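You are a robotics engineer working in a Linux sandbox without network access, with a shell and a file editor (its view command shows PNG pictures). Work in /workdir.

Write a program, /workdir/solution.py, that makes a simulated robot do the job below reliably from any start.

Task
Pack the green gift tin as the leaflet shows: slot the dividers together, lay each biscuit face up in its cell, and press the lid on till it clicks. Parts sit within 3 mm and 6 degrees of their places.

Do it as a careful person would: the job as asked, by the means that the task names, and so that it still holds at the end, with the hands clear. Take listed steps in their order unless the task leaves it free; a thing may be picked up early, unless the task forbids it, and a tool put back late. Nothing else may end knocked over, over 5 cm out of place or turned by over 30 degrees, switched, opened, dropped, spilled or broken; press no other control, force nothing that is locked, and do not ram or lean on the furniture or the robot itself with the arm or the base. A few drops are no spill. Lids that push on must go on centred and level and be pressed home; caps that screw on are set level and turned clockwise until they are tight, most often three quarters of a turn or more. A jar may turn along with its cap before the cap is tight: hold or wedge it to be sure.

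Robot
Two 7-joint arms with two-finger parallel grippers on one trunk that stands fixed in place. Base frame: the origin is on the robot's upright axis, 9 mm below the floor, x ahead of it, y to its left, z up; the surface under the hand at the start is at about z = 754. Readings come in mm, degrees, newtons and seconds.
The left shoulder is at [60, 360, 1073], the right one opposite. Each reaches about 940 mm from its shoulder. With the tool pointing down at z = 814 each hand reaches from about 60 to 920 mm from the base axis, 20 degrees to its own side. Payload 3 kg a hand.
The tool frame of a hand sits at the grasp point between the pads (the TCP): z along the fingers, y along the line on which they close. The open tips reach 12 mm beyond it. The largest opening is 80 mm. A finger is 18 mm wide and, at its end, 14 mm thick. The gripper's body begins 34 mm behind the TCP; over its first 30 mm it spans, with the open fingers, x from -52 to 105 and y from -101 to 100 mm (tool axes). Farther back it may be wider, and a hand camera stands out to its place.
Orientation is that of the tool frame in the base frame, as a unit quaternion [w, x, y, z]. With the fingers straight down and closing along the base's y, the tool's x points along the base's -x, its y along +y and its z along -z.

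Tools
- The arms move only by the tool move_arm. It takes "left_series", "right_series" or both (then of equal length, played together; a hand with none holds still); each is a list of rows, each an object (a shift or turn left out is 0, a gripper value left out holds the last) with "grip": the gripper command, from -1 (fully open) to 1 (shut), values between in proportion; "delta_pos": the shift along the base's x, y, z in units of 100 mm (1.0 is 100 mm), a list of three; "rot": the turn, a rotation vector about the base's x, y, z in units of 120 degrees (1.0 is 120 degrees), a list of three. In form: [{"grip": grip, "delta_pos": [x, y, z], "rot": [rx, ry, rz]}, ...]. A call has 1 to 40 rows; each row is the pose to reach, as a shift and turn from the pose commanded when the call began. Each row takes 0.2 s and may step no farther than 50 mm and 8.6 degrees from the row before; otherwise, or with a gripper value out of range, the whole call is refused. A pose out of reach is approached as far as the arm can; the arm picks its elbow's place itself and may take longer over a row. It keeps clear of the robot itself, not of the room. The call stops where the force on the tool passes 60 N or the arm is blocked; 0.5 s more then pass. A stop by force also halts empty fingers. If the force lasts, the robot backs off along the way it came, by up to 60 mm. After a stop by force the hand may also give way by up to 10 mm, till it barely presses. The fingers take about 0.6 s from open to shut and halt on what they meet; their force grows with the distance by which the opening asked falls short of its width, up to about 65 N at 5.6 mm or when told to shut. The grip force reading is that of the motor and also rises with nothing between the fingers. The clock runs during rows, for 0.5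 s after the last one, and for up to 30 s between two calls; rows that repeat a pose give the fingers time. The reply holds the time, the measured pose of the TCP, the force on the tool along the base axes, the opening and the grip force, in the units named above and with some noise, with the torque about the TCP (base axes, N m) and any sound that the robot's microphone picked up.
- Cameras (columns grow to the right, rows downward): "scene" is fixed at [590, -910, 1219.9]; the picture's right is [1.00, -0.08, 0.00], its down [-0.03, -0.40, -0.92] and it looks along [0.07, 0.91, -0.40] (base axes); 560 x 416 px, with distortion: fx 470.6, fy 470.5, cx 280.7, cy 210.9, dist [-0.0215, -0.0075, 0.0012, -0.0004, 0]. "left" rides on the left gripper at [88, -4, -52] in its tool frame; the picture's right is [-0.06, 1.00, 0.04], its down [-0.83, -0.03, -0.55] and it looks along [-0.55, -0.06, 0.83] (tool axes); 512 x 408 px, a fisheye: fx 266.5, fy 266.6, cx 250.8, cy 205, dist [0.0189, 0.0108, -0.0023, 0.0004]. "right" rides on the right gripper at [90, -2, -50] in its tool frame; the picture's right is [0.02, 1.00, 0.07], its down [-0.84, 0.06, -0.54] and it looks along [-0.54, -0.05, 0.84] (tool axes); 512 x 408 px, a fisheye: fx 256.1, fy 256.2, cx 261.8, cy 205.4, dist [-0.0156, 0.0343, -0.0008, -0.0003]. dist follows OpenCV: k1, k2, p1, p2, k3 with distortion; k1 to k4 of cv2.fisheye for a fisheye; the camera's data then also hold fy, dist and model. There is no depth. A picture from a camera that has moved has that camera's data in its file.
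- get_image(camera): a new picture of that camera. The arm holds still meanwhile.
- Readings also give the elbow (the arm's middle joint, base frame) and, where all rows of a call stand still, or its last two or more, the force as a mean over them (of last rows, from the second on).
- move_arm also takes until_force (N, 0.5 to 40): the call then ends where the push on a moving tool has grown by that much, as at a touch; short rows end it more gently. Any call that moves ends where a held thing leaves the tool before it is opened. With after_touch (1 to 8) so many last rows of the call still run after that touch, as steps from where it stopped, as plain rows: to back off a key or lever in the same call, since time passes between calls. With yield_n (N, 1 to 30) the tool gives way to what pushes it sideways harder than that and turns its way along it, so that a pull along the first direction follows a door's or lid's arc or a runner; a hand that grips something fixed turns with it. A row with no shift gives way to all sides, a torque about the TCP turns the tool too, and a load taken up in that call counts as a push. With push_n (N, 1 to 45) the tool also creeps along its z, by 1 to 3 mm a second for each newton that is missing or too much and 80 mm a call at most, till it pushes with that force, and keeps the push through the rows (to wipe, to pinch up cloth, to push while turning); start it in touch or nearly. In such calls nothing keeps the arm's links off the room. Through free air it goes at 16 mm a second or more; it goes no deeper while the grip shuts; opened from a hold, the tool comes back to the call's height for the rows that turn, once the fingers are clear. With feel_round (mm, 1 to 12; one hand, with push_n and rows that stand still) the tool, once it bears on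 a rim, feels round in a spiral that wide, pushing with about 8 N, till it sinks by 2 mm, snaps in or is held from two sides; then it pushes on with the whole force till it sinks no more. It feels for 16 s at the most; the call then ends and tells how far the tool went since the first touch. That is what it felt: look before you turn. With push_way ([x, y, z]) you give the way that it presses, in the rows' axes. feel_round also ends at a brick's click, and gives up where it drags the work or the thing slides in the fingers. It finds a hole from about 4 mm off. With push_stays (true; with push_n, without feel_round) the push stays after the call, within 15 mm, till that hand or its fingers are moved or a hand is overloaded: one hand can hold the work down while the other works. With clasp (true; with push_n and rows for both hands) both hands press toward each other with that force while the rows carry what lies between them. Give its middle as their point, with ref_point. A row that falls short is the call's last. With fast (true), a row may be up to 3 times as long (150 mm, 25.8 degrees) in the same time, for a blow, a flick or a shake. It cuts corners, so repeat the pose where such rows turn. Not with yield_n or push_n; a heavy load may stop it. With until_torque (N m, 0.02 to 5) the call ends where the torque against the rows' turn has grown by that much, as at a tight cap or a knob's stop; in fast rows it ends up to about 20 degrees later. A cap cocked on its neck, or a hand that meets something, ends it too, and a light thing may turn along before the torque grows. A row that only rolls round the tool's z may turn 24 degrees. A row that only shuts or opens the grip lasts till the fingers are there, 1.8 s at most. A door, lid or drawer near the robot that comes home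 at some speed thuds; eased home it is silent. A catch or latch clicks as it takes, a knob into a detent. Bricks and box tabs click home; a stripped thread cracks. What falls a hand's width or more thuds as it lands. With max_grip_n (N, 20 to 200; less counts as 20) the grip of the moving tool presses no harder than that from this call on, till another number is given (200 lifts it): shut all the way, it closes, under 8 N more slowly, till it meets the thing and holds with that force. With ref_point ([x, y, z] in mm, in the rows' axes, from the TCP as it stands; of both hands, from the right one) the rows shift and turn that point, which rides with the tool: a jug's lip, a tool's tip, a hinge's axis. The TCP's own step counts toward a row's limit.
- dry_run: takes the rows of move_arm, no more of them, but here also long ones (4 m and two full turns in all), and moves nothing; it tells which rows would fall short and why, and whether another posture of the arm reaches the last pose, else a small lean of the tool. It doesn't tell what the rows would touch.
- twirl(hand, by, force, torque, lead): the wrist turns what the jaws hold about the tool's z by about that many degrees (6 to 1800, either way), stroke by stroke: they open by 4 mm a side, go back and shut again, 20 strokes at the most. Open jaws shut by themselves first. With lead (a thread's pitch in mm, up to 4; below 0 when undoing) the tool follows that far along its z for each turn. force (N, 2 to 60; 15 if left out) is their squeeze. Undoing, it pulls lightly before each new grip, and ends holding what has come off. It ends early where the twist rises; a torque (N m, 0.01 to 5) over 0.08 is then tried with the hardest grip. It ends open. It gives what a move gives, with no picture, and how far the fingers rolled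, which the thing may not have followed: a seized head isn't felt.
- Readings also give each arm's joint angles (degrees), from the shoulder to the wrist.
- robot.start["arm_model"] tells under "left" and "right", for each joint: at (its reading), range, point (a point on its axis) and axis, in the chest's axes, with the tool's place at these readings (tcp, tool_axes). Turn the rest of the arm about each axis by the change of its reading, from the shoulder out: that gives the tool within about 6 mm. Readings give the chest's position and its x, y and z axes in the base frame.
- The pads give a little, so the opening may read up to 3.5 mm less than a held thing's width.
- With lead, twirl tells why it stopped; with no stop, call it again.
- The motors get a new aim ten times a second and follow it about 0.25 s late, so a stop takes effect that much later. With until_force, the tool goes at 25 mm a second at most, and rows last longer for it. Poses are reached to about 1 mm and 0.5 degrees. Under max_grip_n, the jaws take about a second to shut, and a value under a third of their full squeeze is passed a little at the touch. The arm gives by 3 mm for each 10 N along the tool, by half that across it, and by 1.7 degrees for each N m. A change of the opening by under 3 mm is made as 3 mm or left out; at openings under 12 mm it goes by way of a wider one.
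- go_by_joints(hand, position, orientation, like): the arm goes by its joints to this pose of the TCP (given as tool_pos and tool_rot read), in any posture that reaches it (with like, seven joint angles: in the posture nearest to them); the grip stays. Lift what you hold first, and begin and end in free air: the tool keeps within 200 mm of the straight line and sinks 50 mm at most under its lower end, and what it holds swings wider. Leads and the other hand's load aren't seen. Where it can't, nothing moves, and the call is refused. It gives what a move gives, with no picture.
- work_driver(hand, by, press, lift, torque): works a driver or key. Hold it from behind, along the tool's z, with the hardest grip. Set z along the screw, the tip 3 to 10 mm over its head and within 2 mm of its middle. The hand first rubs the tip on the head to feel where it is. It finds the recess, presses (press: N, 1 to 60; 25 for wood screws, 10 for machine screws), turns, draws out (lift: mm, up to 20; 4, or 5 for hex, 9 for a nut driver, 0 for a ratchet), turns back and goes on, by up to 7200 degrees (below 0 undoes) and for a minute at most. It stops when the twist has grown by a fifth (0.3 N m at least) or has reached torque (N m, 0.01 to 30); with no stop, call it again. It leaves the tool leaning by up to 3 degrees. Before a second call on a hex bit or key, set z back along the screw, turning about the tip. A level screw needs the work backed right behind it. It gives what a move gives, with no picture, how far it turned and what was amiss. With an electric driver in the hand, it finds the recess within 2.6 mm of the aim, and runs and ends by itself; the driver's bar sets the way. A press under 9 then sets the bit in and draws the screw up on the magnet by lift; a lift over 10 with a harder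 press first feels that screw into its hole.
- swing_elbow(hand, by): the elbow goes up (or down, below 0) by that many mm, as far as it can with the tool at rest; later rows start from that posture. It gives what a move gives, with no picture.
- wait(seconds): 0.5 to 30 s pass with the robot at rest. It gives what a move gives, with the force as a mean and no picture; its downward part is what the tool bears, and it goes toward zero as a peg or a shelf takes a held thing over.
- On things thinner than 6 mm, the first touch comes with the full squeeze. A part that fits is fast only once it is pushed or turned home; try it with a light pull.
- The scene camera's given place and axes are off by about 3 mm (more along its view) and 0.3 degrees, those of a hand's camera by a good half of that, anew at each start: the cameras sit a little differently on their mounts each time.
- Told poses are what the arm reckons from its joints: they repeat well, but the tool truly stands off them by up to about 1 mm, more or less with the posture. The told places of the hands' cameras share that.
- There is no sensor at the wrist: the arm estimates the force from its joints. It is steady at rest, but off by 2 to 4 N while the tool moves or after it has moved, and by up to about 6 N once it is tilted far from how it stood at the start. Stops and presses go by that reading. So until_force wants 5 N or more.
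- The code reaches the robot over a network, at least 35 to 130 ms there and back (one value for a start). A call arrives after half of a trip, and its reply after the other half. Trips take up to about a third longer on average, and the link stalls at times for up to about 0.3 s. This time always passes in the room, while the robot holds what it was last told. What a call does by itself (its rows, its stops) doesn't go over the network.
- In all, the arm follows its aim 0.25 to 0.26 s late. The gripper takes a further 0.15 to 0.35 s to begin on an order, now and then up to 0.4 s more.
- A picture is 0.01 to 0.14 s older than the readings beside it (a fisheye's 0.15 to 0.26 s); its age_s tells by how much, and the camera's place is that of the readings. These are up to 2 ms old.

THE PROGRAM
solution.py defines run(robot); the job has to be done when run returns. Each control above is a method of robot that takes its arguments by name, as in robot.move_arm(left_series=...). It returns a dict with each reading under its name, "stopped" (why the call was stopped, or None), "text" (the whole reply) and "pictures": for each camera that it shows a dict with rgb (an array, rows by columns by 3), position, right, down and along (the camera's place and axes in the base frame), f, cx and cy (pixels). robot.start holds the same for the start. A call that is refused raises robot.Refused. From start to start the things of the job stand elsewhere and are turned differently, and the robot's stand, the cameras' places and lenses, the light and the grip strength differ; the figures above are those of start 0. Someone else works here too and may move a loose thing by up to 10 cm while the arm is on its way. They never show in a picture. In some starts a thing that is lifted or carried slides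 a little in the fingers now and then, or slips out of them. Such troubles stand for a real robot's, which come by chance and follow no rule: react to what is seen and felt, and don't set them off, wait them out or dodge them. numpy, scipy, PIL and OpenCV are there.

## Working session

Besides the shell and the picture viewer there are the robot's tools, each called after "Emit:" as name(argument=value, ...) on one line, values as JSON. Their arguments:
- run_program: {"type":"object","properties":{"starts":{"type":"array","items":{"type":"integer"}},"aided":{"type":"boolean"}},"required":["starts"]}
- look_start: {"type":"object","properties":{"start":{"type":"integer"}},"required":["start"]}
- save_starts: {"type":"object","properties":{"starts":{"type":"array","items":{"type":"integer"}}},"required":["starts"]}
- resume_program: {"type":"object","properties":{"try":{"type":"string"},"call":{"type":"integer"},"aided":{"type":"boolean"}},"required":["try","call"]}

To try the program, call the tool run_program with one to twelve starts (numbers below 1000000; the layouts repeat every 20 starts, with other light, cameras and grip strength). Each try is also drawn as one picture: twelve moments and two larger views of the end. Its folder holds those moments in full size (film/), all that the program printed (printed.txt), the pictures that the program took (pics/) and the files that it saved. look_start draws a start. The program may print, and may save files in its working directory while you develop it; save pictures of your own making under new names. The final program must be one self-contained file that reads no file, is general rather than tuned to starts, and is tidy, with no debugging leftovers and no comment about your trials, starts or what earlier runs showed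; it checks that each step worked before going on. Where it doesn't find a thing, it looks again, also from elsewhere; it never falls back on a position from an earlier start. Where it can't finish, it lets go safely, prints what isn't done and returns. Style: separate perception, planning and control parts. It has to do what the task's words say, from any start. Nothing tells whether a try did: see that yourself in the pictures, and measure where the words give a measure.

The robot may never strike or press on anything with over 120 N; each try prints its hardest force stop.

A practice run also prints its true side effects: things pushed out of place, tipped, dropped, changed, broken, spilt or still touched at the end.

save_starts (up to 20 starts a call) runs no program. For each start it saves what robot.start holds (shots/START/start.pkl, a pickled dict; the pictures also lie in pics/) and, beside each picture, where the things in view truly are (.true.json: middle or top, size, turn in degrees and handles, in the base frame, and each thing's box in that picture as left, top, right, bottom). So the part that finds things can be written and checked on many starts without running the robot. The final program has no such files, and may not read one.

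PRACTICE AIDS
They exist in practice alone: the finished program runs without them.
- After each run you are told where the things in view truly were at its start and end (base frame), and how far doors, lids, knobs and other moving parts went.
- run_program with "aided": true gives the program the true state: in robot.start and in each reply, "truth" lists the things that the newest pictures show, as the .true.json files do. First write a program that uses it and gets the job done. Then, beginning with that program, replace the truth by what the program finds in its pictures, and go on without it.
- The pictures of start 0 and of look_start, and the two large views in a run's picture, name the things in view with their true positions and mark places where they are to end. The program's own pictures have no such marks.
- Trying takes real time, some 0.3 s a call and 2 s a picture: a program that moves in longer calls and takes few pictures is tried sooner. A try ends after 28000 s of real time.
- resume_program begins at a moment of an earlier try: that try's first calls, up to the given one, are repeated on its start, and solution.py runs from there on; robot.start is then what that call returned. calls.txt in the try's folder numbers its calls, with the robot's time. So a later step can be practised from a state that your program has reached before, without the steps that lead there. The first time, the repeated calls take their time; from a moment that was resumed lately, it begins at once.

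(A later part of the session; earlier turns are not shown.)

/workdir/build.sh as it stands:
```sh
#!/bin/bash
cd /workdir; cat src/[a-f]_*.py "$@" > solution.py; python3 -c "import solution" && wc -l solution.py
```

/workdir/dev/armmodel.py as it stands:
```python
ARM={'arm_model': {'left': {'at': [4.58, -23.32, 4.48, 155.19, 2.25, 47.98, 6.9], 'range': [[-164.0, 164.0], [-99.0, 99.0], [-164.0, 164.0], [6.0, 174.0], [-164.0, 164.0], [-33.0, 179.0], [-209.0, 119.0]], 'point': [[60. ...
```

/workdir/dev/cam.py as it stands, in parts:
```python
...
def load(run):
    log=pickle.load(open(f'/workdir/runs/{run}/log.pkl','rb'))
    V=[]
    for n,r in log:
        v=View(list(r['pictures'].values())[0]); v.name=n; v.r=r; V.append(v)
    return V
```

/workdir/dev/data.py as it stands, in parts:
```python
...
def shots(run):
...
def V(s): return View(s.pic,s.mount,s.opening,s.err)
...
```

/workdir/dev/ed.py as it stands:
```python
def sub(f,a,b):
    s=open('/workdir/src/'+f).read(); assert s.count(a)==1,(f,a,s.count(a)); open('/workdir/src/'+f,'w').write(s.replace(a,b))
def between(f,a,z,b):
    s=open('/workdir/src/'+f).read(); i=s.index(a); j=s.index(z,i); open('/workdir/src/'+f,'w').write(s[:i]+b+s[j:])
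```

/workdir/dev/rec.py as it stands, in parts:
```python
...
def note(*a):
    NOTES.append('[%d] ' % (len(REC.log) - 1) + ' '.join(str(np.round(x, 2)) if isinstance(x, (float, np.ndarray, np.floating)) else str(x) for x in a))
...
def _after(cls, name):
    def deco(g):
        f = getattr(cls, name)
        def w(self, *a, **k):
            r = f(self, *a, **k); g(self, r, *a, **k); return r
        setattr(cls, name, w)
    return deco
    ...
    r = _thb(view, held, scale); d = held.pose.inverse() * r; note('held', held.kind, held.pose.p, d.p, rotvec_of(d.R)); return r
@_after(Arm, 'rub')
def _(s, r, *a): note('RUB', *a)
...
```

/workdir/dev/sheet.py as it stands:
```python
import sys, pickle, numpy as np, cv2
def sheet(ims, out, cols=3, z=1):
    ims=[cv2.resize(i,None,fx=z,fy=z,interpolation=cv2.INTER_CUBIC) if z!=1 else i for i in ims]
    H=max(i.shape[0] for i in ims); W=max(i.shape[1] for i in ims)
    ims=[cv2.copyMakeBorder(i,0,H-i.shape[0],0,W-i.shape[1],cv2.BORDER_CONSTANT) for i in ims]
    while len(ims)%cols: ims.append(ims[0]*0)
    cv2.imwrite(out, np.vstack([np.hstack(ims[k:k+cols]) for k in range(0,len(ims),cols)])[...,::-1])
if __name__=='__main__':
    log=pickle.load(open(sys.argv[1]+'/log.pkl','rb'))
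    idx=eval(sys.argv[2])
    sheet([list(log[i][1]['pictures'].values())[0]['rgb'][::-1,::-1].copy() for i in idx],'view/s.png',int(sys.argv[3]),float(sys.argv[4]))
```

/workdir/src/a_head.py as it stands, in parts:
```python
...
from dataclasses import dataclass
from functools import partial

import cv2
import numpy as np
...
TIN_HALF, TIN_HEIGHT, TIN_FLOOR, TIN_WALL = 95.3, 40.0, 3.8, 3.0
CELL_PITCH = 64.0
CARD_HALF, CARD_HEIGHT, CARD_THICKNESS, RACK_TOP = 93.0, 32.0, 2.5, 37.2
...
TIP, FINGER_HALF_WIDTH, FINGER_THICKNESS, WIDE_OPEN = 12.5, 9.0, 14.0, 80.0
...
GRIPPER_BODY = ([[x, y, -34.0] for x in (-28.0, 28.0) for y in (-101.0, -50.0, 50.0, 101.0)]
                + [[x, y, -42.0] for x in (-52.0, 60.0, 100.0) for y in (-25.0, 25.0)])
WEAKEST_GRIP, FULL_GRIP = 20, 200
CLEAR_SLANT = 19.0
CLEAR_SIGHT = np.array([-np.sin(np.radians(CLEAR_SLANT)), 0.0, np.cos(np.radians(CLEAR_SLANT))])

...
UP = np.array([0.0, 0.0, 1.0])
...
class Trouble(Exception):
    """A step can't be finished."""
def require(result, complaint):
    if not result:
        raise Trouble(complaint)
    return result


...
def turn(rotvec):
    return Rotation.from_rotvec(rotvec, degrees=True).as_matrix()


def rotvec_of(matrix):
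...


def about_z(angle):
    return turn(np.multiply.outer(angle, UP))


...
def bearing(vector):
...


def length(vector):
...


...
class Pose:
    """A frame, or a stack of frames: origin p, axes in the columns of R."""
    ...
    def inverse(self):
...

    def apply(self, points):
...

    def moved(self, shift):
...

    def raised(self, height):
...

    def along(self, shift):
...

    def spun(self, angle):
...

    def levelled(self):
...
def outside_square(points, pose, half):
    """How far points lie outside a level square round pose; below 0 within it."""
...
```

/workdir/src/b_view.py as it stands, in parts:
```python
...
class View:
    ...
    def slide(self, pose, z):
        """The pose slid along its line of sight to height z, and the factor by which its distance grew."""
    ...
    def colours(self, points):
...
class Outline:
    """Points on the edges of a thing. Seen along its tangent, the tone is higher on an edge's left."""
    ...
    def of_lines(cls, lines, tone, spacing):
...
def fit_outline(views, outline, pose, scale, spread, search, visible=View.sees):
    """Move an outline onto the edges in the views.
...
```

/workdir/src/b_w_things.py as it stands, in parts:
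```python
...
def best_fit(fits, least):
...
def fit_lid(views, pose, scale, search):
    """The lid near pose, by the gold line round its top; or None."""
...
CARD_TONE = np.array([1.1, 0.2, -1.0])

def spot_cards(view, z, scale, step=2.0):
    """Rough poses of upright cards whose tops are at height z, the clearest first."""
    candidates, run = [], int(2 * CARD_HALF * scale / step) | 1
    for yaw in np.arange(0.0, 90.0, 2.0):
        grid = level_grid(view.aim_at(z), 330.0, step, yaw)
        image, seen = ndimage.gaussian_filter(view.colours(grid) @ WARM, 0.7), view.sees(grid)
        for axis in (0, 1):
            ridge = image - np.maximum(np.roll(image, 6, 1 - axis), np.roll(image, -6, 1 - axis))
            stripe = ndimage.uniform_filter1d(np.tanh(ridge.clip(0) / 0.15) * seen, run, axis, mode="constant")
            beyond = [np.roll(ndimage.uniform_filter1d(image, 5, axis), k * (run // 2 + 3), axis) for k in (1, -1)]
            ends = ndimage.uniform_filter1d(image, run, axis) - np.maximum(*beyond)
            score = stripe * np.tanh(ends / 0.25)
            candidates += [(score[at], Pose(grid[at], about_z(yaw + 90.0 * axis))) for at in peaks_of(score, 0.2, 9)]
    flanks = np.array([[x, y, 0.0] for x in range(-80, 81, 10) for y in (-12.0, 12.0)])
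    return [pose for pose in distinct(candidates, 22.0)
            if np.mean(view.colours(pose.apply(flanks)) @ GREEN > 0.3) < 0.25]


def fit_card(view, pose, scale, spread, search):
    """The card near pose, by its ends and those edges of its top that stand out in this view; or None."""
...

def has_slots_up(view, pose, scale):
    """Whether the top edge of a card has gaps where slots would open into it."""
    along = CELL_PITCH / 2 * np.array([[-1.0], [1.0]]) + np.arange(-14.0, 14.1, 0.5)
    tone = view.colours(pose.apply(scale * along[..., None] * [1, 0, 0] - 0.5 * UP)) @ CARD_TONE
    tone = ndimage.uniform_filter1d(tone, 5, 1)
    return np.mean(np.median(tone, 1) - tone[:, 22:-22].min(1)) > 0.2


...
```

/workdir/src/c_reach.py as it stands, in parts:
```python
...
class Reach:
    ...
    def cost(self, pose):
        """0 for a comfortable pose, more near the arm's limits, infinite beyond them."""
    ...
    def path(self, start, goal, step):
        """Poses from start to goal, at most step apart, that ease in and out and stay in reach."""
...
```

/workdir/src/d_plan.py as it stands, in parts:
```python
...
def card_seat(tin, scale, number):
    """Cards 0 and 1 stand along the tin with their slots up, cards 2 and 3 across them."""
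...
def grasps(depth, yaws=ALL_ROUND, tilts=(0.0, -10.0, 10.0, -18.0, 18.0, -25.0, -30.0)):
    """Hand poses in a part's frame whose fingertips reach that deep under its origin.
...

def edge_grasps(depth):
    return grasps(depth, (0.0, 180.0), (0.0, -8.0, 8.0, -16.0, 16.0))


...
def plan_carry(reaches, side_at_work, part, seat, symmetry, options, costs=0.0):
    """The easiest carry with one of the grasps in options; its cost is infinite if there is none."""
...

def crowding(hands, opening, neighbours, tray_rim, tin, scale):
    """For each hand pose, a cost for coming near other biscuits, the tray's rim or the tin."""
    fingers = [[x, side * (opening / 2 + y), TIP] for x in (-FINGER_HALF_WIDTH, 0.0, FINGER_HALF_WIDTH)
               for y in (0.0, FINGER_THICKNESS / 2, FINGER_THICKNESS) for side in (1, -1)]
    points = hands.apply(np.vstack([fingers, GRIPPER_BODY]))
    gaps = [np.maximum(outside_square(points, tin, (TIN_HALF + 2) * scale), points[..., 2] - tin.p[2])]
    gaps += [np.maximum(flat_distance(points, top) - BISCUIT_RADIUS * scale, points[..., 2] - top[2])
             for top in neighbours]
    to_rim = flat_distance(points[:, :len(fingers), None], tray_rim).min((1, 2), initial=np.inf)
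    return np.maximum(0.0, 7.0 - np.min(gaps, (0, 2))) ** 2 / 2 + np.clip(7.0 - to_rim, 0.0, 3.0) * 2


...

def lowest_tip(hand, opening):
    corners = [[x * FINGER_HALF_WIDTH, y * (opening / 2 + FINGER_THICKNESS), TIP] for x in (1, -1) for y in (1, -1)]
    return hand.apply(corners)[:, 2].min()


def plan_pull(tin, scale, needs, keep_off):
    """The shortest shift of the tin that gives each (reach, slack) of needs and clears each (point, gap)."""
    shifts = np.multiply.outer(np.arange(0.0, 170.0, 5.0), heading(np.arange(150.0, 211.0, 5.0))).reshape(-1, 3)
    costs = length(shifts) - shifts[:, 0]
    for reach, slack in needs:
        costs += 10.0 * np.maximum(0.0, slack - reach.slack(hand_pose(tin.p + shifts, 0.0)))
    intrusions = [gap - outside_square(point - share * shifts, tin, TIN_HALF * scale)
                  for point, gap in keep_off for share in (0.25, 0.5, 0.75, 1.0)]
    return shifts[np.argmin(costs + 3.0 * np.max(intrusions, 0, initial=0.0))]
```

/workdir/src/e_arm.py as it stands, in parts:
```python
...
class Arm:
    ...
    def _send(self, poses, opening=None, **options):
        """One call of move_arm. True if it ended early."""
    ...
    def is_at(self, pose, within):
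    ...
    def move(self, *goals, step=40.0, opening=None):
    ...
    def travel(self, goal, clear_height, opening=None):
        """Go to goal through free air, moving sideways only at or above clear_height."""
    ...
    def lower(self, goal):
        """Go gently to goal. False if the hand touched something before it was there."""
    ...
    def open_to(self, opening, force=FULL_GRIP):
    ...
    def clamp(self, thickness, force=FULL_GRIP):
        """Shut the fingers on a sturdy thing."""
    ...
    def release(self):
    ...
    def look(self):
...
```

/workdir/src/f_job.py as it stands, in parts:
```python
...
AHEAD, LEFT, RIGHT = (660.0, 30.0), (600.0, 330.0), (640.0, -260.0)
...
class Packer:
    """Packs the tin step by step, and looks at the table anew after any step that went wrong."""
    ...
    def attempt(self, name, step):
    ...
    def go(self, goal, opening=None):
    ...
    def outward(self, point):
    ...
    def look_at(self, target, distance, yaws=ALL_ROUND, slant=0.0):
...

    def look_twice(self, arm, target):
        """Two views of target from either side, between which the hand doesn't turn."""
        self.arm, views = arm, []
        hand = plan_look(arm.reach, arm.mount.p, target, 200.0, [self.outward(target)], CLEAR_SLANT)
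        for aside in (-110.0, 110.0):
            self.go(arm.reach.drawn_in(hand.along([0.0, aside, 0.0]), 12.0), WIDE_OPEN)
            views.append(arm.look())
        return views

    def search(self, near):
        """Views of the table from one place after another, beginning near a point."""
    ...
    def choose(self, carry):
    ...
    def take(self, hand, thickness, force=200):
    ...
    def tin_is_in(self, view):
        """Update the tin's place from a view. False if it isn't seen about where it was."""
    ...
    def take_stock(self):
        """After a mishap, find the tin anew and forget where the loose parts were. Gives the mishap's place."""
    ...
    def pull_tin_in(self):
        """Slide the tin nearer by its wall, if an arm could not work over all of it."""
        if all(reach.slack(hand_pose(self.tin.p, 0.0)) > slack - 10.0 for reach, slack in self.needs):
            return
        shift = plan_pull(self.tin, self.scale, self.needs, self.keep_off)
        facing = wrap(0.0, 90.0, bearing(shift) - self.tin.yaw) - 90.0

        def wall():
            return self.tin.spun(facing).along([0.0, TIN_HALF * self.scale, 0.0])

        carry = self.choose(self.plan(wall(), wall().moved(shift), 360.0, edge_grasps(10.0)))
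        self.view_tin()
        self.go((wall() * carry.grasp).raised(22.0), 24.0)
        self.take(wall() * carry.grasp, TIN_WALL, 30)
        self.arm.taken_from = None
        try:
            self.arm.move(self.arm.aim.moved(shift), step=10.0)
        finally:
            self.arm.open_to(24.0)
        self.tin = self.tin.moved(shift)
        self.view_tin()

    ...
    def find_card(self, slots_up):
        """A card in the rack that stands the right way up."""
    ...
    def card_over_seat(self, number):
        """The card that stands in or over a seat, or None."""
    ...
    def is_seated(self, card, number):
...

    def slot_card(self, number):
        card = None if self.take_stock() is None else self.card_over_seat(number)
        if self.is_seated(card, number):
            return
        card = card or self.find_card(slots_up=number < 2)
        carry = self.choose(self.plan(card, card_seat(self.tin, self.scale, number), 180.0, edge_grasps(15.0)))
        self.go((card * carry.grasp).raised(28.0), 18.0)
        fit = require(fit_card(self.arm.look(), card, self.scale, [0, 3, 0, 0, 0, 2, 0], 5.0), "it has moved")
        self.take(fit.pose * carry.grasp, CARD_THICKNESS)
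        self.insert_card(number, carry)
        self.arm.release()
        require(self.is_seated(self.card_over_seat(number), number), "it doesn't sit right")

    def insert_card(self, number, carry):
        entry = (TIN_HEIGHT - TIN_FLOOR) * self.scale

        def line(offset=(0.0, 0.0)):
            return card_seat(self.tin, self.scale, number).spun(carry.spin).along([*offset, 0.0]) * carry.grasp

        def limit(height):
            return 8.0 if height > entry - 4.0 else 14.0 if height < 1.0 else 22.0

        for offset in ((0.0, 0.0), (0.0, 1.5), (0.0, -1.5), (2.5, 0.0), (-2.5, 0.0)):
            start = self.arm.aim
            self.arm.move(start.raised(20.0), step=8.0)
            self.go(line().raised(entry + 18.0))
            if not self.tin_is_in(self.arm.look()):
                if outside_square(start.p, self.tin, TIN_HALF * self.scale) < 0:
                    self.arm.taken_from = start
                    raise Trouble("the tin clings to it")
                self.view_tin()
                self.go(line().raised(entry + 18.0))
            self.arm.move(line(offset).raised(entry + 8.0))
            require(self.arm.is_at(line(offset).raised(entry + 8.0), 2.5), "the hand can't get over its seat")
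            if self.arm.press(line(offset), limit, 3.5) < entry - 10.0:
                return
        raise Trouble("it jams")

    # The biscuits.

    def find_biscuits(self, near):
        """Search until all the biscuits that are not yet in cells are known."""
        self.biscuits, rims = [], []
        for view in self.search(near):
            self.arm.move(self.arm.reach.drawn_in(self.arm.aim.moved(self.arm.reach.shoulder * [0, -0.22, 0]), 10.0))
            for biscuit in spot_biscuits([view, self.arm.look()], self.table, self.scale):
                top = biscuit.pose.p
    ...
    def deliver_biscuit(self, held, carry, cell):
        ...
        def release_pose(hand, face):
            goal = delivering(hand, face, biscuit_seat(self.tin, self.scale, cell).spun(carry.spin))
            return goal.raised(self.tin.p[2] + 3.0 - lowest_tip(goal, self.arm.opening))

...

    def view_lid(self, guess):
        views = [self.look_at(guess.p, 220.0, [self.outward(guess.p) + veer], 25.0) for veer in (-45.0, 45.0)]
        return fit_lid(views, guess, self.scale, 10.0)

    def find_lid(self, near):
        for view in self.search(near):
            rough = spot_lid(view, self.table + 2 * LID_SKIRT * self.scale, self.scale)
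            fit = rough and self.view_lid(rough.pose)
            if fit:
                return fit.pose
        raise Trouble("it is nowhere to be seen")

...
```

```bash
cd /workdir && grep -v "STEP.*True\|seated False None" runs/047_start404/notes.txt | cut -c1-230 | head -16; python3 - <<'E'
import pickle,numpy as np
log=pickle.load(open('runs/047_start404/rec.pkl','rb'))
k=[i for i,l in enumerate(log) if 'left the tool' in str(l[2].get('stopped'))][0]
for i in range(k-4,k+3):
    n,kw,r,tag=log[i]
    print(i,tag[-50:],len(kw.get('left_series',[])),r.get('time_s'),r.get('left_tool_pos'),r.get('left_grip_width'),r.get('left_grasp_force'),[(t['centre'],t['yaw'],t['foot_top_z']) for t in r['truth'] if 'card' in t['name']][1:2])
E
echo; grep -v "STEP.*True\|seated\|press\|lower\|held\|cells" runs/047_start410/notes.txt | cut -c1-200 | head -30; python3 dev/t10.py 047 | tail -3; grep -c RUB runs/047_*/notes.txt | tr '\n' ' '
```

```text
[21] tin [757.85 177.2  783.1 ] 26.21 1.0478 741.19 ([758.0, 178.0, 762.0], 26.0, 1.052, [741.0, 783.0])
[25] biscuits [('c', 714, -138, 18, 1), ('c', 664, -90, 18, 1), ('c', 809, -193, 18, 3), ('c', 864, -111, 16, 3), ('a', 909, -158, 19, 2), ('a', 789, -106, 17, 1), ('a', 706, -230, 19, 0), ('r', 743, -65, 17, 1), ('a', 844, 7, 19,
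[33] lower take left [ 0.4  -0.25 -0.14] [ 0.1  -0.75  0.76] -0.29
[34] clamp left 3.0 lean 0.11
[39] prepared [688.72 137.37 783.48] 26.5 6 9 50
[45] lower take left [ 0.57 -0.45 -0.16] [ 0.57 -0.35 -0.16] 0.04
[46] clamp left 1.7 lean 0.49
[68] press [ 2.36 -1.32  0.41] 42.9:1 39.3:2 35.6:1 31.7:2 28.4:1 25.5:1 22.2:1 18.0:3 15.3:3 11.5:3 7.6:4 4.6:3 0.8:2 0.5:8 0.5:14 0.3:16
[74] seated True [ 93.13  -0.45  -2.22 -92.86  -0.54  -1.11]
[80] lower take left [ 0.39 -0.95  0.04] [ 0.59 -0.35  0.14] 0.12
[81] clamp left 1.7 lean 0.36
[84] !! <genexpr><_follow<move<travel<go<insert_card<slot_card stopped in row 13 (left hand): the held thing left the tool; the commanded pose is now the measured one None []
[85] STEP slot in divider 2 False t 154.7
[87] cells
[205] STEP slot in divider 2 False t 390.3
[208] cells
80 _send<<genexpr><_follow<lower<_lw<take<slot_card 9 146.3 [602.9, 476.5, 777.8] 18.3 0.0 [([602.0, 478.0, 763.0], 94.0, [746.0, 780.0])]
81 _send<open_to<clamp<w<take<slot_card 3 147.9 [602.9, 476.5, 777.7] 1.7 60.5 [([603.0, 478.0, 763.0], 94.0, [746.0, 780.0])]
82 _send<<genexpr><_follow<move<insert_card<slot_card 5 149.4 [602.4, 476.6, 797.3] 1.7 59.7 [([603.0, 478.0, 783.0], 94.0, [766.0, 800.0])]
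83 expr><_follow<move<travel<go<insert_card<slot_card 3 150.6 [602.7, 476.5, 841.2] 1.7 60.3 [([603.0, 478.0, 827.0], 94.0, [810.0, 844.0])]
84 expr><_follow<move<travel<go<insert_card<slot_card 14 153.6 [676.6, 165.9, 838.9] 0.0 41.8 [([671.0, 184.0, 766.0], 35.0, [745.0, 786.0])]
85 _send<<genexpr><_follow<move<let_go 3 154.7 [676.6, 166.1, 870.7] 0.0 41.7 [([671.0, 184.0, 766.0], 35.0, [745.0, 786.0])]
86 k_at<view_tin<inspect_cells<w<take_stock<slot_card 20 159.3 [722.5, 81.6, 941.1] 79.7 0.1 [([671.0, 184.0, 766.0], 35.0, [745.0, 786.0])]

[20] tin [760.63 106.08 777.11] -3.98 1.0018 737.03 ([760.0, 107.0, 757.0], 86.0, 1.005, [737.0, 777.0])
[24] biscuits [('c', 797, -274, 18, 1), ('c', 687, -388, 16, 3), ('a', 569, -358, 17, 1), ('a', 789, -376, 18, 1), ('r', 775, -164, 17, 1), ('a', 681, -266, 17, 0), ('a', 696, -200, 18, 0), ('c', 573,
[35] STEP bring the tin within reach False t 82.3
[40] biscuits [('c', 688, -388, 16, 3), ('c', 797, -274, 20, 1), ('a', 569, -358, 17, 1), ('a', 789, -376, 18, 1), ('a', 681, -266, 18, 1), ('r', 774, -165, 19, 1), ('a', 695, -200, 20, 0), ('c', 573,
[49] prepared [725.59  62.06 777.04] -4.2 0 0 82
[58] clamp left 2.0 lean 0.16
[87] swing_elbow left [[-3.0, 55.9, 42.6], [12.7, 48.0, 18.8]]
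[87] !! travel<go<look_at<beside<find_card<slot_card None None ['row 1']
[94] clamp left 2.0 lean 0.11
[128] clamp left 2.0 lean 0.32
[163] clamp left 2.0 lean 0.26
[196] biscuits [('c', 687, -387, 18, 2), ('c', 796, -274, 20, 0), ('a', 569, -358, 18, 1), ('a', 788, -376, 19, 2), ('a', 695, -200, 19, 1), ('r', 774, -165, 19, 1), ('a', 681, -266, 19, 0), ('c', 597
[204] cradle left over ask 2.12 6.4 lean 0.41
[206] STEP lay the chocolate biscuit in cell (1, 1) False t 336.0
[214] look_into (1, 1) None
[219] biscuits [('c', 689, -391, 11, 3), ('c', 798, -276, 14, 1), ('a', 790, -377, 16, 2), ('a', 568, -360, 14, 1), ('r', 775, -164, 17, 0), ('a', 696, -200, 16, 0), ('a', 681, -267, 15, 0), ('c', 597
[227] cradle left over ask 2.12 6.5 lean 0.26
[244] cradle right over ask 1.72 7.2 lean 9.88
[260] cradle right over ask 1.82 6.6 lean 9.92
[276] cradle right over ask 1.92 4.7 lean 0.47
[291] look_into (-1, -1) [-1.17 -1.14  0.  ] 1.0
[298] cradle right over ask 2.22 6.4 lean 18.01
[313] look_into (-1, -1) [-1.12 -1.13  0.  ] 0.46
[320] cradle right over ask 2.02 6.7 lean 17.95
[335] look_into (-1, -1) [-1.19 -1.09  0.  ] 0.69
[342] cradle right over ask 2.02 6.4 lean 0.26
[357] look_into (-1, -1) [-1.19 -1.17  0.  ] 0.77
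[364] cradle right over ask 2.02 6.3 lean 0.26
[379] look_into (-1, -1) [-1.16 -1.12  0.  ] 0.76
[386] cradle right over ask 2.02 7.3 lean 10.02
grip, slid, tips-seat, before, drop, after
[ 0.03 -0.11  0.05 -0.02  0.15  0.18  0.24  0.06  0.04 -0.01  0.28  0.05]
[2.14 0.46 0.54 0.49 2.13 0.71 0.77 0.53 0.18 0.17 0.78 0.57]
runs/047_start404/notes.txt:0 runs/047_start410/notes.txt:0 runs/047_start413/notes.txt:0 runs/047_start414/notes.txt:0 runs/047_start424/notes.txt:0 runs/047_start429/notes.txt:0 runs/047_start430/notes.txt:0 runs/047_start437/notes.txt:0 
```

```bash
cd /workdir && cat > dev/t16.py <<'E'
exec(open('/workdir/dev/data.py').read())
S=shots('047_start404'); k=[s for s in S if 'take_stock' in s.stack or 'card_over_seat' in s.stack]
print([(s.i,s.stack[:40]) for s in k][:8])
sheet([s.pic['rgb'][::-1,::-1].copy() for s in k[2:5]],'/tmp/a.png',3)
E
python3 dev/t16.py
```

```text
[(72, 'look<look_at<card_over_seat<slot_card'), (74, 'look<look_at<beside<card_over_seat<slot_'), (87, 'look<look_at<view_tin<inspect_cells<w<ta'), (89, 'look<look_at<card_over_seat<slot_card'), (91, 'look<look_at<beside<card_over_seat<slot_'), (208, 'look<look_at<view_tin<inspect_cells<w<ta'), (210, 'look<look_at<card_over_seat<slot_card'), (212, 'look<look_at<beside<card_over_seat<slot_')]
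```

View /tmp/a.png

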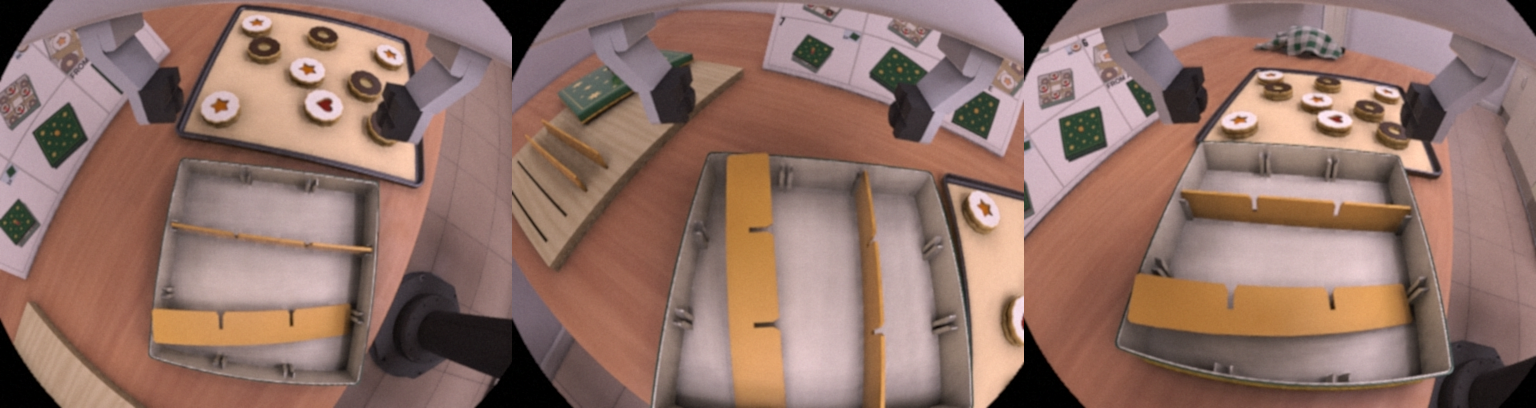

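```bash
cd /workdir && python3 - <<'E'
import pickle,numpy as np,glob
log=pickle.load(open('runs/047_start410/rec.pkl','rb'))
for i in range(28,38):
    n,kw,r,tag=log[i]
    print(i,tag[-60:],r.get('time_s'),r.get('left_tool_pos'),r.get('left_grip_width'),r.get('left_grasp_force'),[(t['centre'],t['yaw']) for t in r['truth'] if 'green' in t['name']])
print(log[0][2]['arm_model']['left']['range'])
for f in sorted(glob.glob('runs/01[23]*/rec.pkl'))+sorted(glob.glob('runs/04[67]*/rec.pkl')):
    log=pickle.load(open(f,'rb')); g=None
    for i,(n,kw,r,tag) in enumerate(log):
        s='left' if 'left_series' in kw else 'right'
        if 'max_grip_n' in kw: g=r
        if 'left the tool' in str(r.get('stopped')) and 'crash' not in str(r.get('heard')) and g:
            print(f.split('/')[1],i,tag[-40:],np.round(np.subtract(r[s+'_tool_pos'],g[s+'_tool_pos'])),round(r['time_s']-g['time_s'],1),g[s+'_grip_width'],r.get('heard'))
E
cat > dev/t17.py <<'E'
exec(open('/workdir/dev/data.py').read())
S={s.i:s for s in shots('047_start404')}; views=[V(S[i]) for i in (87,89,91)]; sc=1.048
c=np.array([[-93,0,0],[-93,0,-32],[93,0,-32],[93,0,0]],float)+[0,-1.25,16]
O=Outline.of_lines([(c[k]+2*(c[(k+1)%4]-c[k])/length(c[(k+1)%4]-c[k]),c[(k+1)%4]-2*(c[(k+1)%4]-c[k])/length(c[(k+1)%4]-c[k])) for k in range(4)],CARD_TONE,4.)
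p=Pose(np.array([671.,184,766]),about_z(35)@turn([0,-11,0])@turn([-90,0,0]))
f=fit_outline(views,O,p,sc,[8,8,8,15,8,8,0],8.); print(f.support,f.pose.p.tolist(),rotvec_of(f.pose.R).tolist(),f.pose.R)
E
python3 dev/t17.py
```

```text
28 follow<move<travel<go<look_at<view_tin<pull_tin_in<prepare<w 72.3 [744.2, 39.9, 927.7] 80.0 0.0 [([760.0, 107.0, 757.0], 86.0)]
29 look<look_at<view_tin<pull_tin_in<prepare<w None None None None [([760.0, 107.0, 757.0], 86.0)]
30 _send<<genexpr><_follow<move<travel<go<pull_tin_in<prepare<w 74.8 [665.3, 112.6, 801.9] 23.8 0.1 [([725.0, 63.0, 757.0], 86.0)]
31 _send<<genexpr><_follow<move<take<pull_tin_in<prepare<w 75.8 [665.4, 112.7, 802.0] 23.8 0.1 [([725.0, 63.0, 757.0], 86.0)]
32 _send<<genexpr><_follow<lower<_lw<take<pull_tin_in<prepare<w 77.8 [665.5, 112.6, 780.0] 23.8 0.1 [([725.0, 63.0, 757.0], 86.0)]
33 _send<open_to<clamp<w<take<pull_tin_in<prepare<w 79.4 [665.5, 112.6, 780.0] 0.0 18.3 [([725.0, 63.0, 757.0], 86.0)]
34 _send<open_to<release<let_go 80.9 [665.5, 112.6, 780.0] 14.0 0.1 [([725.0, 63.0, 757.0], 86.0)]
35 _send<<genexpr><_follow<move<let_go 82.3 [665.6, 112.4, 865.2] 14.0 0.0 [([725.0, 63.0, 757.0], 86.0)]
36 llow<move<travel<go<look_at<search<find_biscuits<w<prepare<w 86.5 [409.6, 413.5, 1035.7] 80.0 0.0 [([725.0, 63.0, 757.0], 86.0)]
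37 llow<move<travel<go<look_at<search<find_biscuits<w<prepare<w 89.7 [409.9, 413.4, 1035.6] 80.0 0.1 [([725.0, 63.0, 757.0], 86.0)]
[[-164.0, 164.0], [-99.0, 99.0], [-164.0, 164.0], [6.0, 174.0], [-164.0, 164.0], [-33.0, 179.0], [-209.0, 119.0]]
012_start101 261 _send<move<travel:b_grip [  58.   89. -137.] 180.1 79.9 None
012_start102 253 _send<move<travel:b_grip [  34. -275. -139.] 198.5 80.0 None
013_start113 64 _send<move<travel:card_grip [  75. -299.   54.] 5.2 1.9 None
046_start404 304 ve<travel<go<deliver_biscuit<lay_biscuit [-0.  0. 74.] 1.3 47.3 None
047_start404 84 low<move<travel<go<insert_card<slot_card [  74. -311.   61.] 5.7 1.7 None
047_start410 205 ve<travel<go<deliver_biscuit<lay_biscuit [-0.  0. 77.] 1.9 45.8 None
0.9306930693069307 [670.657484068918, 184.1019850840982, 764.0042688080833] [-86.28073771792982, -36.13568726664317, 18.211552313523462] [[ 0.8   0.18 -0.57]
 [ 0.57  0.06  0.82]
 [ 0.19 -0.98 -0.05]]
```

```bash
cd /workdir && python3 - <<'E'
exec(open('dev/ed.py').read())
sub('f_job.py','''        self.take(wall() * carry.grasp, TIN_WALL, 30)''','''        require(self.tin_is_in(self.arm.look()), "it has moved")
        self.take(wall() * carry.grasp, TIN_WALL, 30)''')
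E
cat > dev/ex31.py <<'E'

def run(robot):
    r=robot.get_image(camera='left'); r2=robot.get_image(camera='right'); w=robot.wait(seconds=.5)
    robot.start={**ARM,**w,'pictures':{**r['pictures'],**r2['pictures']}}
    P=Packer(robot); A=P.arm=P.arms['left']; P.table=741.2; P.scale=1.048
    card=Pose(np.array([670.66,184.1,764.]),turn([-86.28,-36.136,18.21]))
    x,n=card.R[:,0],-card.R[:,1]
    tips=card.p+45*x-6*n
    hands=[Pose(tips+TIP*n,np.array([s*x,np.cross(-n,s*x),-n]).T) for s in (1,-1)]
    hand=min(hands,key=lambda h:A.reach.cost(h)); print([A.reach.cost(h) for h in hands])
    P.go(hand.along([0,0,-40.]),42.); A.look(); print(A.lower(hand))
    def T(): return [(t['centre'],t['yaw'],t['foot_top_z']) for t in REC.log[-1][2]['truth'] if 'card' in t['name']][:2]
    A.open_to(32*1.048-2.0,20); print(A.opening,A.squeeze,A.heard,T())
    A.move(A.aim.raised(100),step=10.); A.look(); print(A.opening,A.squeeze,A.heard,T())
    A.open_to(20.,20); print(A.opening,A.squeeze,A.heard,T()); A.look()
    robot.wait(seconds=3); print(T())
E
./build.sh dev/armmodel.py dev/ex31.py dev/rec.py
```

```text
1530 solution.py
```

Emit:
resume_program(try="047_start404", call=87, aided=true)

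```text
start 404: the program ran to its end; ended at 179 s after 12 calls; force stops 0; side effects: tin divider is still touched; picture: runs/048_start404/film.png
truly, at the start (base frame, mm): green gift tin middle [758.0, 178.0, 762.0], turned 26.0 degrees; card divider middle [568.0, 475.0, 763.0], turned 94.0 degrees; card divider middle [602.0, 478.0, 763.0], turned 94.0 degrees; card divider middle [637.0, 480.0, 763.0], turned 94.0 degrees; card divider middle [671.0, 483.0, 763.0], turned 94.0 degrees; chocolate sandwich biscuit middle [666.0, -89.0, 753.0], turned 24.0 degrees; chocolate sandwich biscuit middle [715.0, -136.0, 753.0], turned -87.0 degrees; chocolate sandwich biscuit middle [810.0, -191.0, 753.0], turned -66.0 degrees; chocolate sandwich biscuit middle [864.0, -110.0, 753.0], turned 16.0 degrees; apricot sandwich biscuit middle [707.0, -229.0, 753.0], turned -150.0 degrees; apricot sandwich biscuit middle [846.0, 9.0, 753.0], turned 87.0 degrees; apricot sandwich biscuit middle [790.0, -105.0, 753.0], turned -54.0 degrees; apricot sandwich biscuit middle [910.0, -157.0, 753.0], turned 3.0 degrees; raspberry sandwich biscuit middle [744.0, -64.0, 753.0], turned 116.0 degrees; gift tin lid middle [819.0, 586.0, 773.0], turned -7.0 degrees; small baking tray middle [784.0, -125.0, 747.0], turned -69.0 degrees
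truly, at the end (base frame, mm): green gift tin middle [691.0, 137.0, 762.0], turned 27.0 degrees; card divider middle [707.0, 108.0, 762.0], turned 27.0 degrees; card divider middle [672.0, 185.0, 866.0], turned 35.0 degrees; card divider middle [637.0, 480.0, 763.0], turned 94.0 degrees; card divider middle [672.0, 483.0, 763.0], turned 94.0 degrees; chocolate sandwich biscuit middle [666.0, -89.0, 753.0], turned 24.0 degrees; chocolate sandwich biscuit middle [715.0, -136.0, 753.0], turned -87.0 degrees; chocolate sandwich biscuit middle [810.0, -191.0, 753.0], turned -66.0 degrees; chocolate sandwich biscuit middle [864.0, -110.0, 753.0], turned 16.0 degrees; apricot sandwich biscuit middle [707.0, -229.0, 753.0], turned -150.0 degrees; apricot sandwich biscuit middle [846.0, 9.0, 753.0], turned 87.0 degrees; apricot sandwich biscuit middle [790.0, -105.0, 753.0], turned -54.0 degrees; apricot sandwich biscuit middle [910.0, -157.0, 753.0], turned 3.0 degrees; raspberry sandwich biscuit middle [744.0, -64.0, 753.0], turned 116.0 degrees; gift tin lid middle [820.0, 586.0, 773.0], turned -7.0 degrees; divider board middle [734.0, 488.0, 749.0], turned -86.0 degrees
[array(2.1420336), array(0.8579664)]
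True
32.9 16.9  [([707.0, 108.0, 762.0], 27.0, [745.0, 779.0]), ([671.0, 185.0, 766.0], 35.0, [745.0, 786.0])]
32.9 15.9  [([707.0, 108.0, 762.0], 27.0, [745.0, 779.0]), ([672.0, 185.0, 866.0], 35.0, [845.0, 887.0])]
32.9 15.9  [([707.0, 108.0, 762.0], 27.0, [745.0, 779.0]), ([672.0, 185.0, 866.0], 35.0, [845.0, 887.0])]
[([707.0, 108.0, 762.0], 27.0, [745.0, 779.0]), ([672.0, 185.0, 866.0], 35.0, [845.0, 887.0])]
```

```bash
cd /workdir && cp -r src dev/src_047 && python3 - <<'E'
exec(open('dev/ed.py').read())
sub('a_head.py','from functools import partial\n','from functools import partial\nfrom itertools import islice, permutations, product\n')
between('b_w_things.py','def spot_cards(','    for yaw in np.arange(0.0, 90.0, 2.0)','''def spot_cards(view, z, scale, width=0.0, step=2.0):
    """Rough poses of cards whose tops are at height z and that look that wide from above; the clearest first."""
    candidates, run, flank = [], int(2 * CARD_HALF * scale / step) | 1, int((12.0 + width / 3) / step)
''')
sub('b_w_things.py','np.maximum(np.roll(image, 6, 1 - axis), np.roll(image, -6, 1 - axis))','np.maximum(np.roll(image, flank, 1 - axis), np.roll(image, -flank, 1 - axis))')
between('b_w_things.py','def has_slots_up(','# The biscuits.','''def slot_contrast(view, pose, scale, depth):
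    """How clearly a card has gaps, that far under its top edge, where slots would be."""
    along = CELL_PITCH / 2 * np.array([[-1.0], [1.0]]) + np.arange(-14.0, 14.1, 0.5)
    tone = view.colours(pose.apply(scale * along[..., None] * [1, 0, 0] - depth * UP)) @ CARD_TONE
    tone = ndimage.uniform_filter1d(tone, 5, 1)
    return np.mean(np.median(tone, 1) - tone[:, 22:-22].min(1))


def has_slots_up(view, pose, scale):
    return slot_contrast(view, pose, scale, 0.5) > 0.2


# A fallen card has its own frame: at the middle of its upper face, with y toward the edge that belongs on top.

CARD_FACE = Outline.of_lines([np.array(line) * [sign, sign, 1] for sign in (1, -1) for line in (
    [[5 - CARD_HALF, -CARD_HEIGHT / 2, 0.0], [CARD_HALF - 5, -CARD_HEIGHT / 2, 0.0]],
    [[CARD_HALF, 3 - CARD_HEIGHT / 2, 0.0], [CARD_HALF, CARD_HEIGHT / 2 - 3, 0.0]])], CARD_TONE, 3.0)


def top_of_fallen(scale):
    """The usual frame of a card, in its frame as a fallen one."""
    return Pose(scale * np.array([0.0, CARD_HEIGHT, -CARD_THICKNESS]) / 2, turn([-90.0, 0.0, 0.0]))


def fit_fallen_card(views, guesses, scale):
    """The card that lies on a face near one of the guesses, level or with an end propped up; or None."""
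    fits = [fit_outline(views, CARD_FACE, Pose(guess.p, guess.R @ turn([0.0, pitch, 0.0])), scale,
                        [6, 6, 8, 12, 6, 4, 0], 12.0) for guess in guesses for pitch in (0.0, -10.0, 10.0)]
    return best_fit([fit for fit in fits if fit.pose.lean < 40.0], 0.75)


def turned_for_slots(views, fallen, scale, slots_up):
    """The frame of a fallen card, turned so that the slots will open upward or downward as asked."""
    return (max if slots_up else min)(
        (fallen, fallen.spun(180.0)),
        key=lambda pose: sum(slot_contrast(view, pose * top_of_fallen(scale), scale, 7.0) for view in views))


''')
between('d_plan.py','def crowding(','    gaps = [np.maximum(outside_square','''def fingertips(opening):
    return [[x, side * (opening / 2 + y), TIP] for x in (-FINGER_HALF_WIDTH, 0.0, FINGER_HALF_WIDTH)
            for y in (0.0, FINGER_THICKNESS / 2, FINGER_THICKNESS) for side in (1, -1)]


def crowding(hands, opening, neighbours, tray_rim, tin, scale):
    """For each hand pose, a cost for coming near other biscuits, the tray's rim or the tin."""
    fingers = fingertips(opening)
    points = hands.apply(fingers + GRIPPER_BODY)
''')
between('d_plan.py','def lowest_tip(','def plan_pull','''def room_in_tin(hand, opening, tin, scale, cards):
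    """How far a hand keeps from the walls of the tin and from the first cards in it."""
    tips, body = hand.apply(fingertips(opening)), hand.apply(GRIPPER_BODY)
    seats = [card_seat(tin, scale, number) for number in range(cards)]
    gaps = [np.maximum(np.abs(outside_square(tips, tin, TIN_HALF * scale - 3.0)) - 2.0, tips[:, 2] - tin.p[2] + 9.0),
            np.maximum(outside_square(body, tin, TIN_HALF * scale), body[:, 2] - tin.p[2] + 3.0)]
    gaps += [np.maximum(np.abs((tips - seat.p) @ seat.R[:, 1]), tips[:, 2] - seat.p[2] + 9.0) for seat in seats]
    return np.concatenate(gaps).min()


@dataclass
class Handover:
    """A way to stand a fallen card up: one arm takes it by its edges, then the other by its faces for a carry."""
    cost: float
    side: str
    grasp: Pose
    meeting: Pose
    carry: Carry


def plan_handovers(reaches, fallen, tin, scale, number):
    """The ways to bring a fallen card to the seat of that number, the easiest first."""
    plans, seat = [], card_seat(tin, scale, number)
    between = np.mean([reach.shoulder for reach in reaches.values()], 0) + [500.0, 0.0, -130.0]
    for (giver, taker), end, out in product(permutations(reaches), (1.0, -1.0), scale * np.array([72.0, 58.0, 44.0])):
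        edges = grasps(6.0, [90.0 + 90.0 * end], (0.0, -10.0, 10.0, -20.0, 20.0)).moved([end * out, 0.0, 0.0])
        room = np.array([room_in_tin(hand, CARD_HEIGHT * scale + 6.0, tin, scale, number) for hand in fallen * edges])
        costs = reaches[giver].cost(fallen * edges) + edges.lean / 2 + np.maximum(0.0, 7.0 - room) ** 2 - out / 5
        faces = edge_grasps(15.0, [90.0 - 90.0 * end]).moved([end * (out - HANDS_APART), 0.0, 0.0])
        carry = min((plan_carry({taker: reaches[taker]}, taker, seat.spun(spin), seat, 180.0, faces)
                     for spin in (0.0, 180.0)), key=lambda each: each.cost)
        grasp, toward = edges[costs.argmin()], bearing(reaches[taker].shoulder - reaches[giver].shoulder)
        meeting = min((Pose(between, about_z(toward - 90.0 + veer) @ turn([45.0, 0.0, 0.0])) for veer in (0, -25, 25)),
                      key=lambda pose: reaches[giver].cost(pose * grasp)
                      + reaches[taker].cost(pose * top_of_fallen(scale) * carry.grasp))
        plans.append(Handover(costs.min() + carry.cost, giver, grasp, meeting, carry))
    return sorted((plan for plan in plans if np.isfinite(plan.cost)), key=lambda plan: plan.cost)


''')
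sub('d_plan.py','''def edge_grasps(depth):
    return grasps(depth, (0.0, 180.0), (0.0, -8.0, 8.0, -16.0, 16.0))''','''def edge_grasps(depth, yaws=(0.0, 180.0)):
    return grasps(depth, yaws, (0.0, -8.0, 8.0, -16.0, 16.0))''')
sub('a_head.py','WEAKEST_GRIP, FULL_GRIP = 20, 200\n','WEAKEST_GRIP, FULL_GRIP = 20, 200\nHANDS_APART = 95.0\n')
sub('f_job.py','lowest_tip(goal, self.arm.opening))','goal.apply(fingertips(self.arm.opening))[:, 2].min())')
between('f_job.py','    def slot_card(','    def insert_card','''    def slot_card(self, number):
        card = fallen = None
        if self.take_stock() is not None:
            card = self.card_over_seat(number)
            if self.is_seated(card, number):
                return
            fallen = self.find_fallen_card(slots_up=number < 2)
        if fallen:
            self.insert_card(number, self.stand_up(fallen, number))
        else:
            self.insert_card(number, self.fetch_card(card or self.find_card(slots_up=number < 2), number))
        self.arm.release()
        require(self.is_seated(self.card_over_seat(number), number), "it doesn't sit right")

    def fetch_card(self, card, number):
        carry = self.choose(self.plan(card, card_seat(self.tin, self.scale, number), 180.0, edge_grasps(15.0)))
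        self.go((card * carry.grasp).raised(28.0), 18.0)
        fit = require(fit_card(self.arm.look(), card, self.scale, [0, 3, 0, 0, 0, 2, 0], 5.0), "it has moved")
        self.take(fit.pose * carry.grasp, CARD_THICKNESS)
        return carry

    def find_fallen_card(self, slots_up):
        """A card that lies on its face somewhere along the way from the rack into the tin, or None."""
        heights = self.table + self.scale * np.array([4.0, 22.0, 40.0])
        for view in islice(self.search((self.tin.p[:2] + LEFT) / 2), 3):
            for z in heights:
                for guess in spot_cards(view, z, self.scale, CARD_HEIGHT * self.scale)[:4]:
                    rough = fit_fallen_card([view], [guess], self.scale)
                    views = rough and self.look_from_two_sides(guess.p)
                    guesses = rough and [view.slide(rough.pose.levelled(), height)[0] for height in heights]
                    fit = rough and fit_fallen_card([view, *views], guesses, self.scale)
                    if fit:
                        return turned_for_slots(views, fit.pose, self.scale, slots_up)
        return None

    def stand_up(self, fallen, number):
        """Pick a fallen card up by its edges and pass it to the other hand. Gives that hand's carry."""
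        width, reaches = CARD_HEIGHT * self.scale, {side: arm.reach for side, arm in self.arms.items()}
        for plan in plan_handovers(reaches, fallen, self.tin, self.scale, number)[:4]:
            hand, giver = fallen * self.choose(plan).grasp, self.arm
            self.go(hand.raised(45.0), width + 6.0)
            if giver.lower(hand) or giver.pose.p[2] < hand.p[2] + 6.0:
                break
        else:
            raise Trouble("the fingers find no room beside it")
        giver.clamp(width, WEAKEST_GRIP)
        giver.move(giver.aim.raised(45.0), step=8.0)
        giver.move(giver.aim.raised(plan.meeting.p[2] - giver.aim.p[2]))
        self.go(plan.meeting * plan.grasp)
        taker = self.arms[plan.carry.side]
        hand = giver.pose * giver.taken_from.inverse() * fallen * top_of_fallen(self.scale) * plan.carry.grasp
        taker.travel(hand.along(-90.0 * UP), self.clear_height, 22.0)
        taker.move(hand, step=10.0)
        try:
            taker.clamp(CARD_THICKNESS)
        finally:
            taker.taken_from = None
        self.arm = taker
        taker.taken_from = card_seat(self.tin, self.scale, number).spun(plan.carry.spin) * plan.carry.grasp
        giver.release()
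        giver.move(giver.aim.along(-90.0 * UP), step=15.0)
        return plan.carry

''')
between('f_job.py','    def view_lid(','    def find_lid','''    def view_lid(self, guess):
        return fit_lid(self.look_from_two_sides(guess.p), guess, self.scale, 10.0)

''')
sub('f_job.py','    def look_twice(','''    def look_from_two_sides(self, target):
        return [self.look_at(target, 220.0, [self.outward(target) + veer], 25.0) for veer in (-45.0, 45.0)]

    def look_twice(''')
s=open('dev/rec.py').read()
s=s.replace("@_after(Arm, 'rub')","""@_after(Packer, 'find_fallen_card')
def _(s, r, **k):
    note('FALLEN', *([r.p, r.yaw, r.lean] if r else [None]), [(t['centre'], t['yaw'], t['foot_top_z']) for t in REC.log[-1][2].get('truth') or [] if 'card' in t['name']])
@_after(Arm, 'rub')""")
open('dev/rec.py','w').write(s)
E
cat > dev/ex32.py <<'E'

# forced drops of cards
_rng=np.random.default_rng(); _ic=Packer.insert_card; _done=set()
def _ins(s,number,carry):
    if number not in _done:
        _done.add(number); A=s.arm; A.move(A.aim.raised(20),step=8.); A.move(A.aim.raised(s.clear_height-A.aim.p[2]))
        g=(card_seat(s.tin,s.scale,number).spun(carry.spin)*carry.grasp); g=g.raised(s.clear_height-g.p[2])
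        for o in s.arms.values():
            if o is not A and not o.is_at(o.rest,10.): o.travel(o.rest,s.clear_height,80.)
        P=A.reach.path(A.aim,g,40.); k=_rng.integers(2,len(P)); note('DROP at',k,len(P))
        A._send(P[:k]); A.taken_from=None; A._send(P[k:k+3],12.); raise Trouble('forced drop')
    return _ic(s,number,carry)
Packer.insert_card=_ins
def run(robot):
    P=Packer(robot)
    steps=[("find",P.find_tin),("prep",P.prepare)]+[(f"div {n}",partial(P.slot_card,n)) for n in range(4)]
    for name,step in steps:
        if not any(P.attempt(name,step) for _ in range(3)): print('FAILED',name); return
    print('ok')
E
./build.sh dev/ex32.py dev/rec.py
```

```text
1656 solution.py
```

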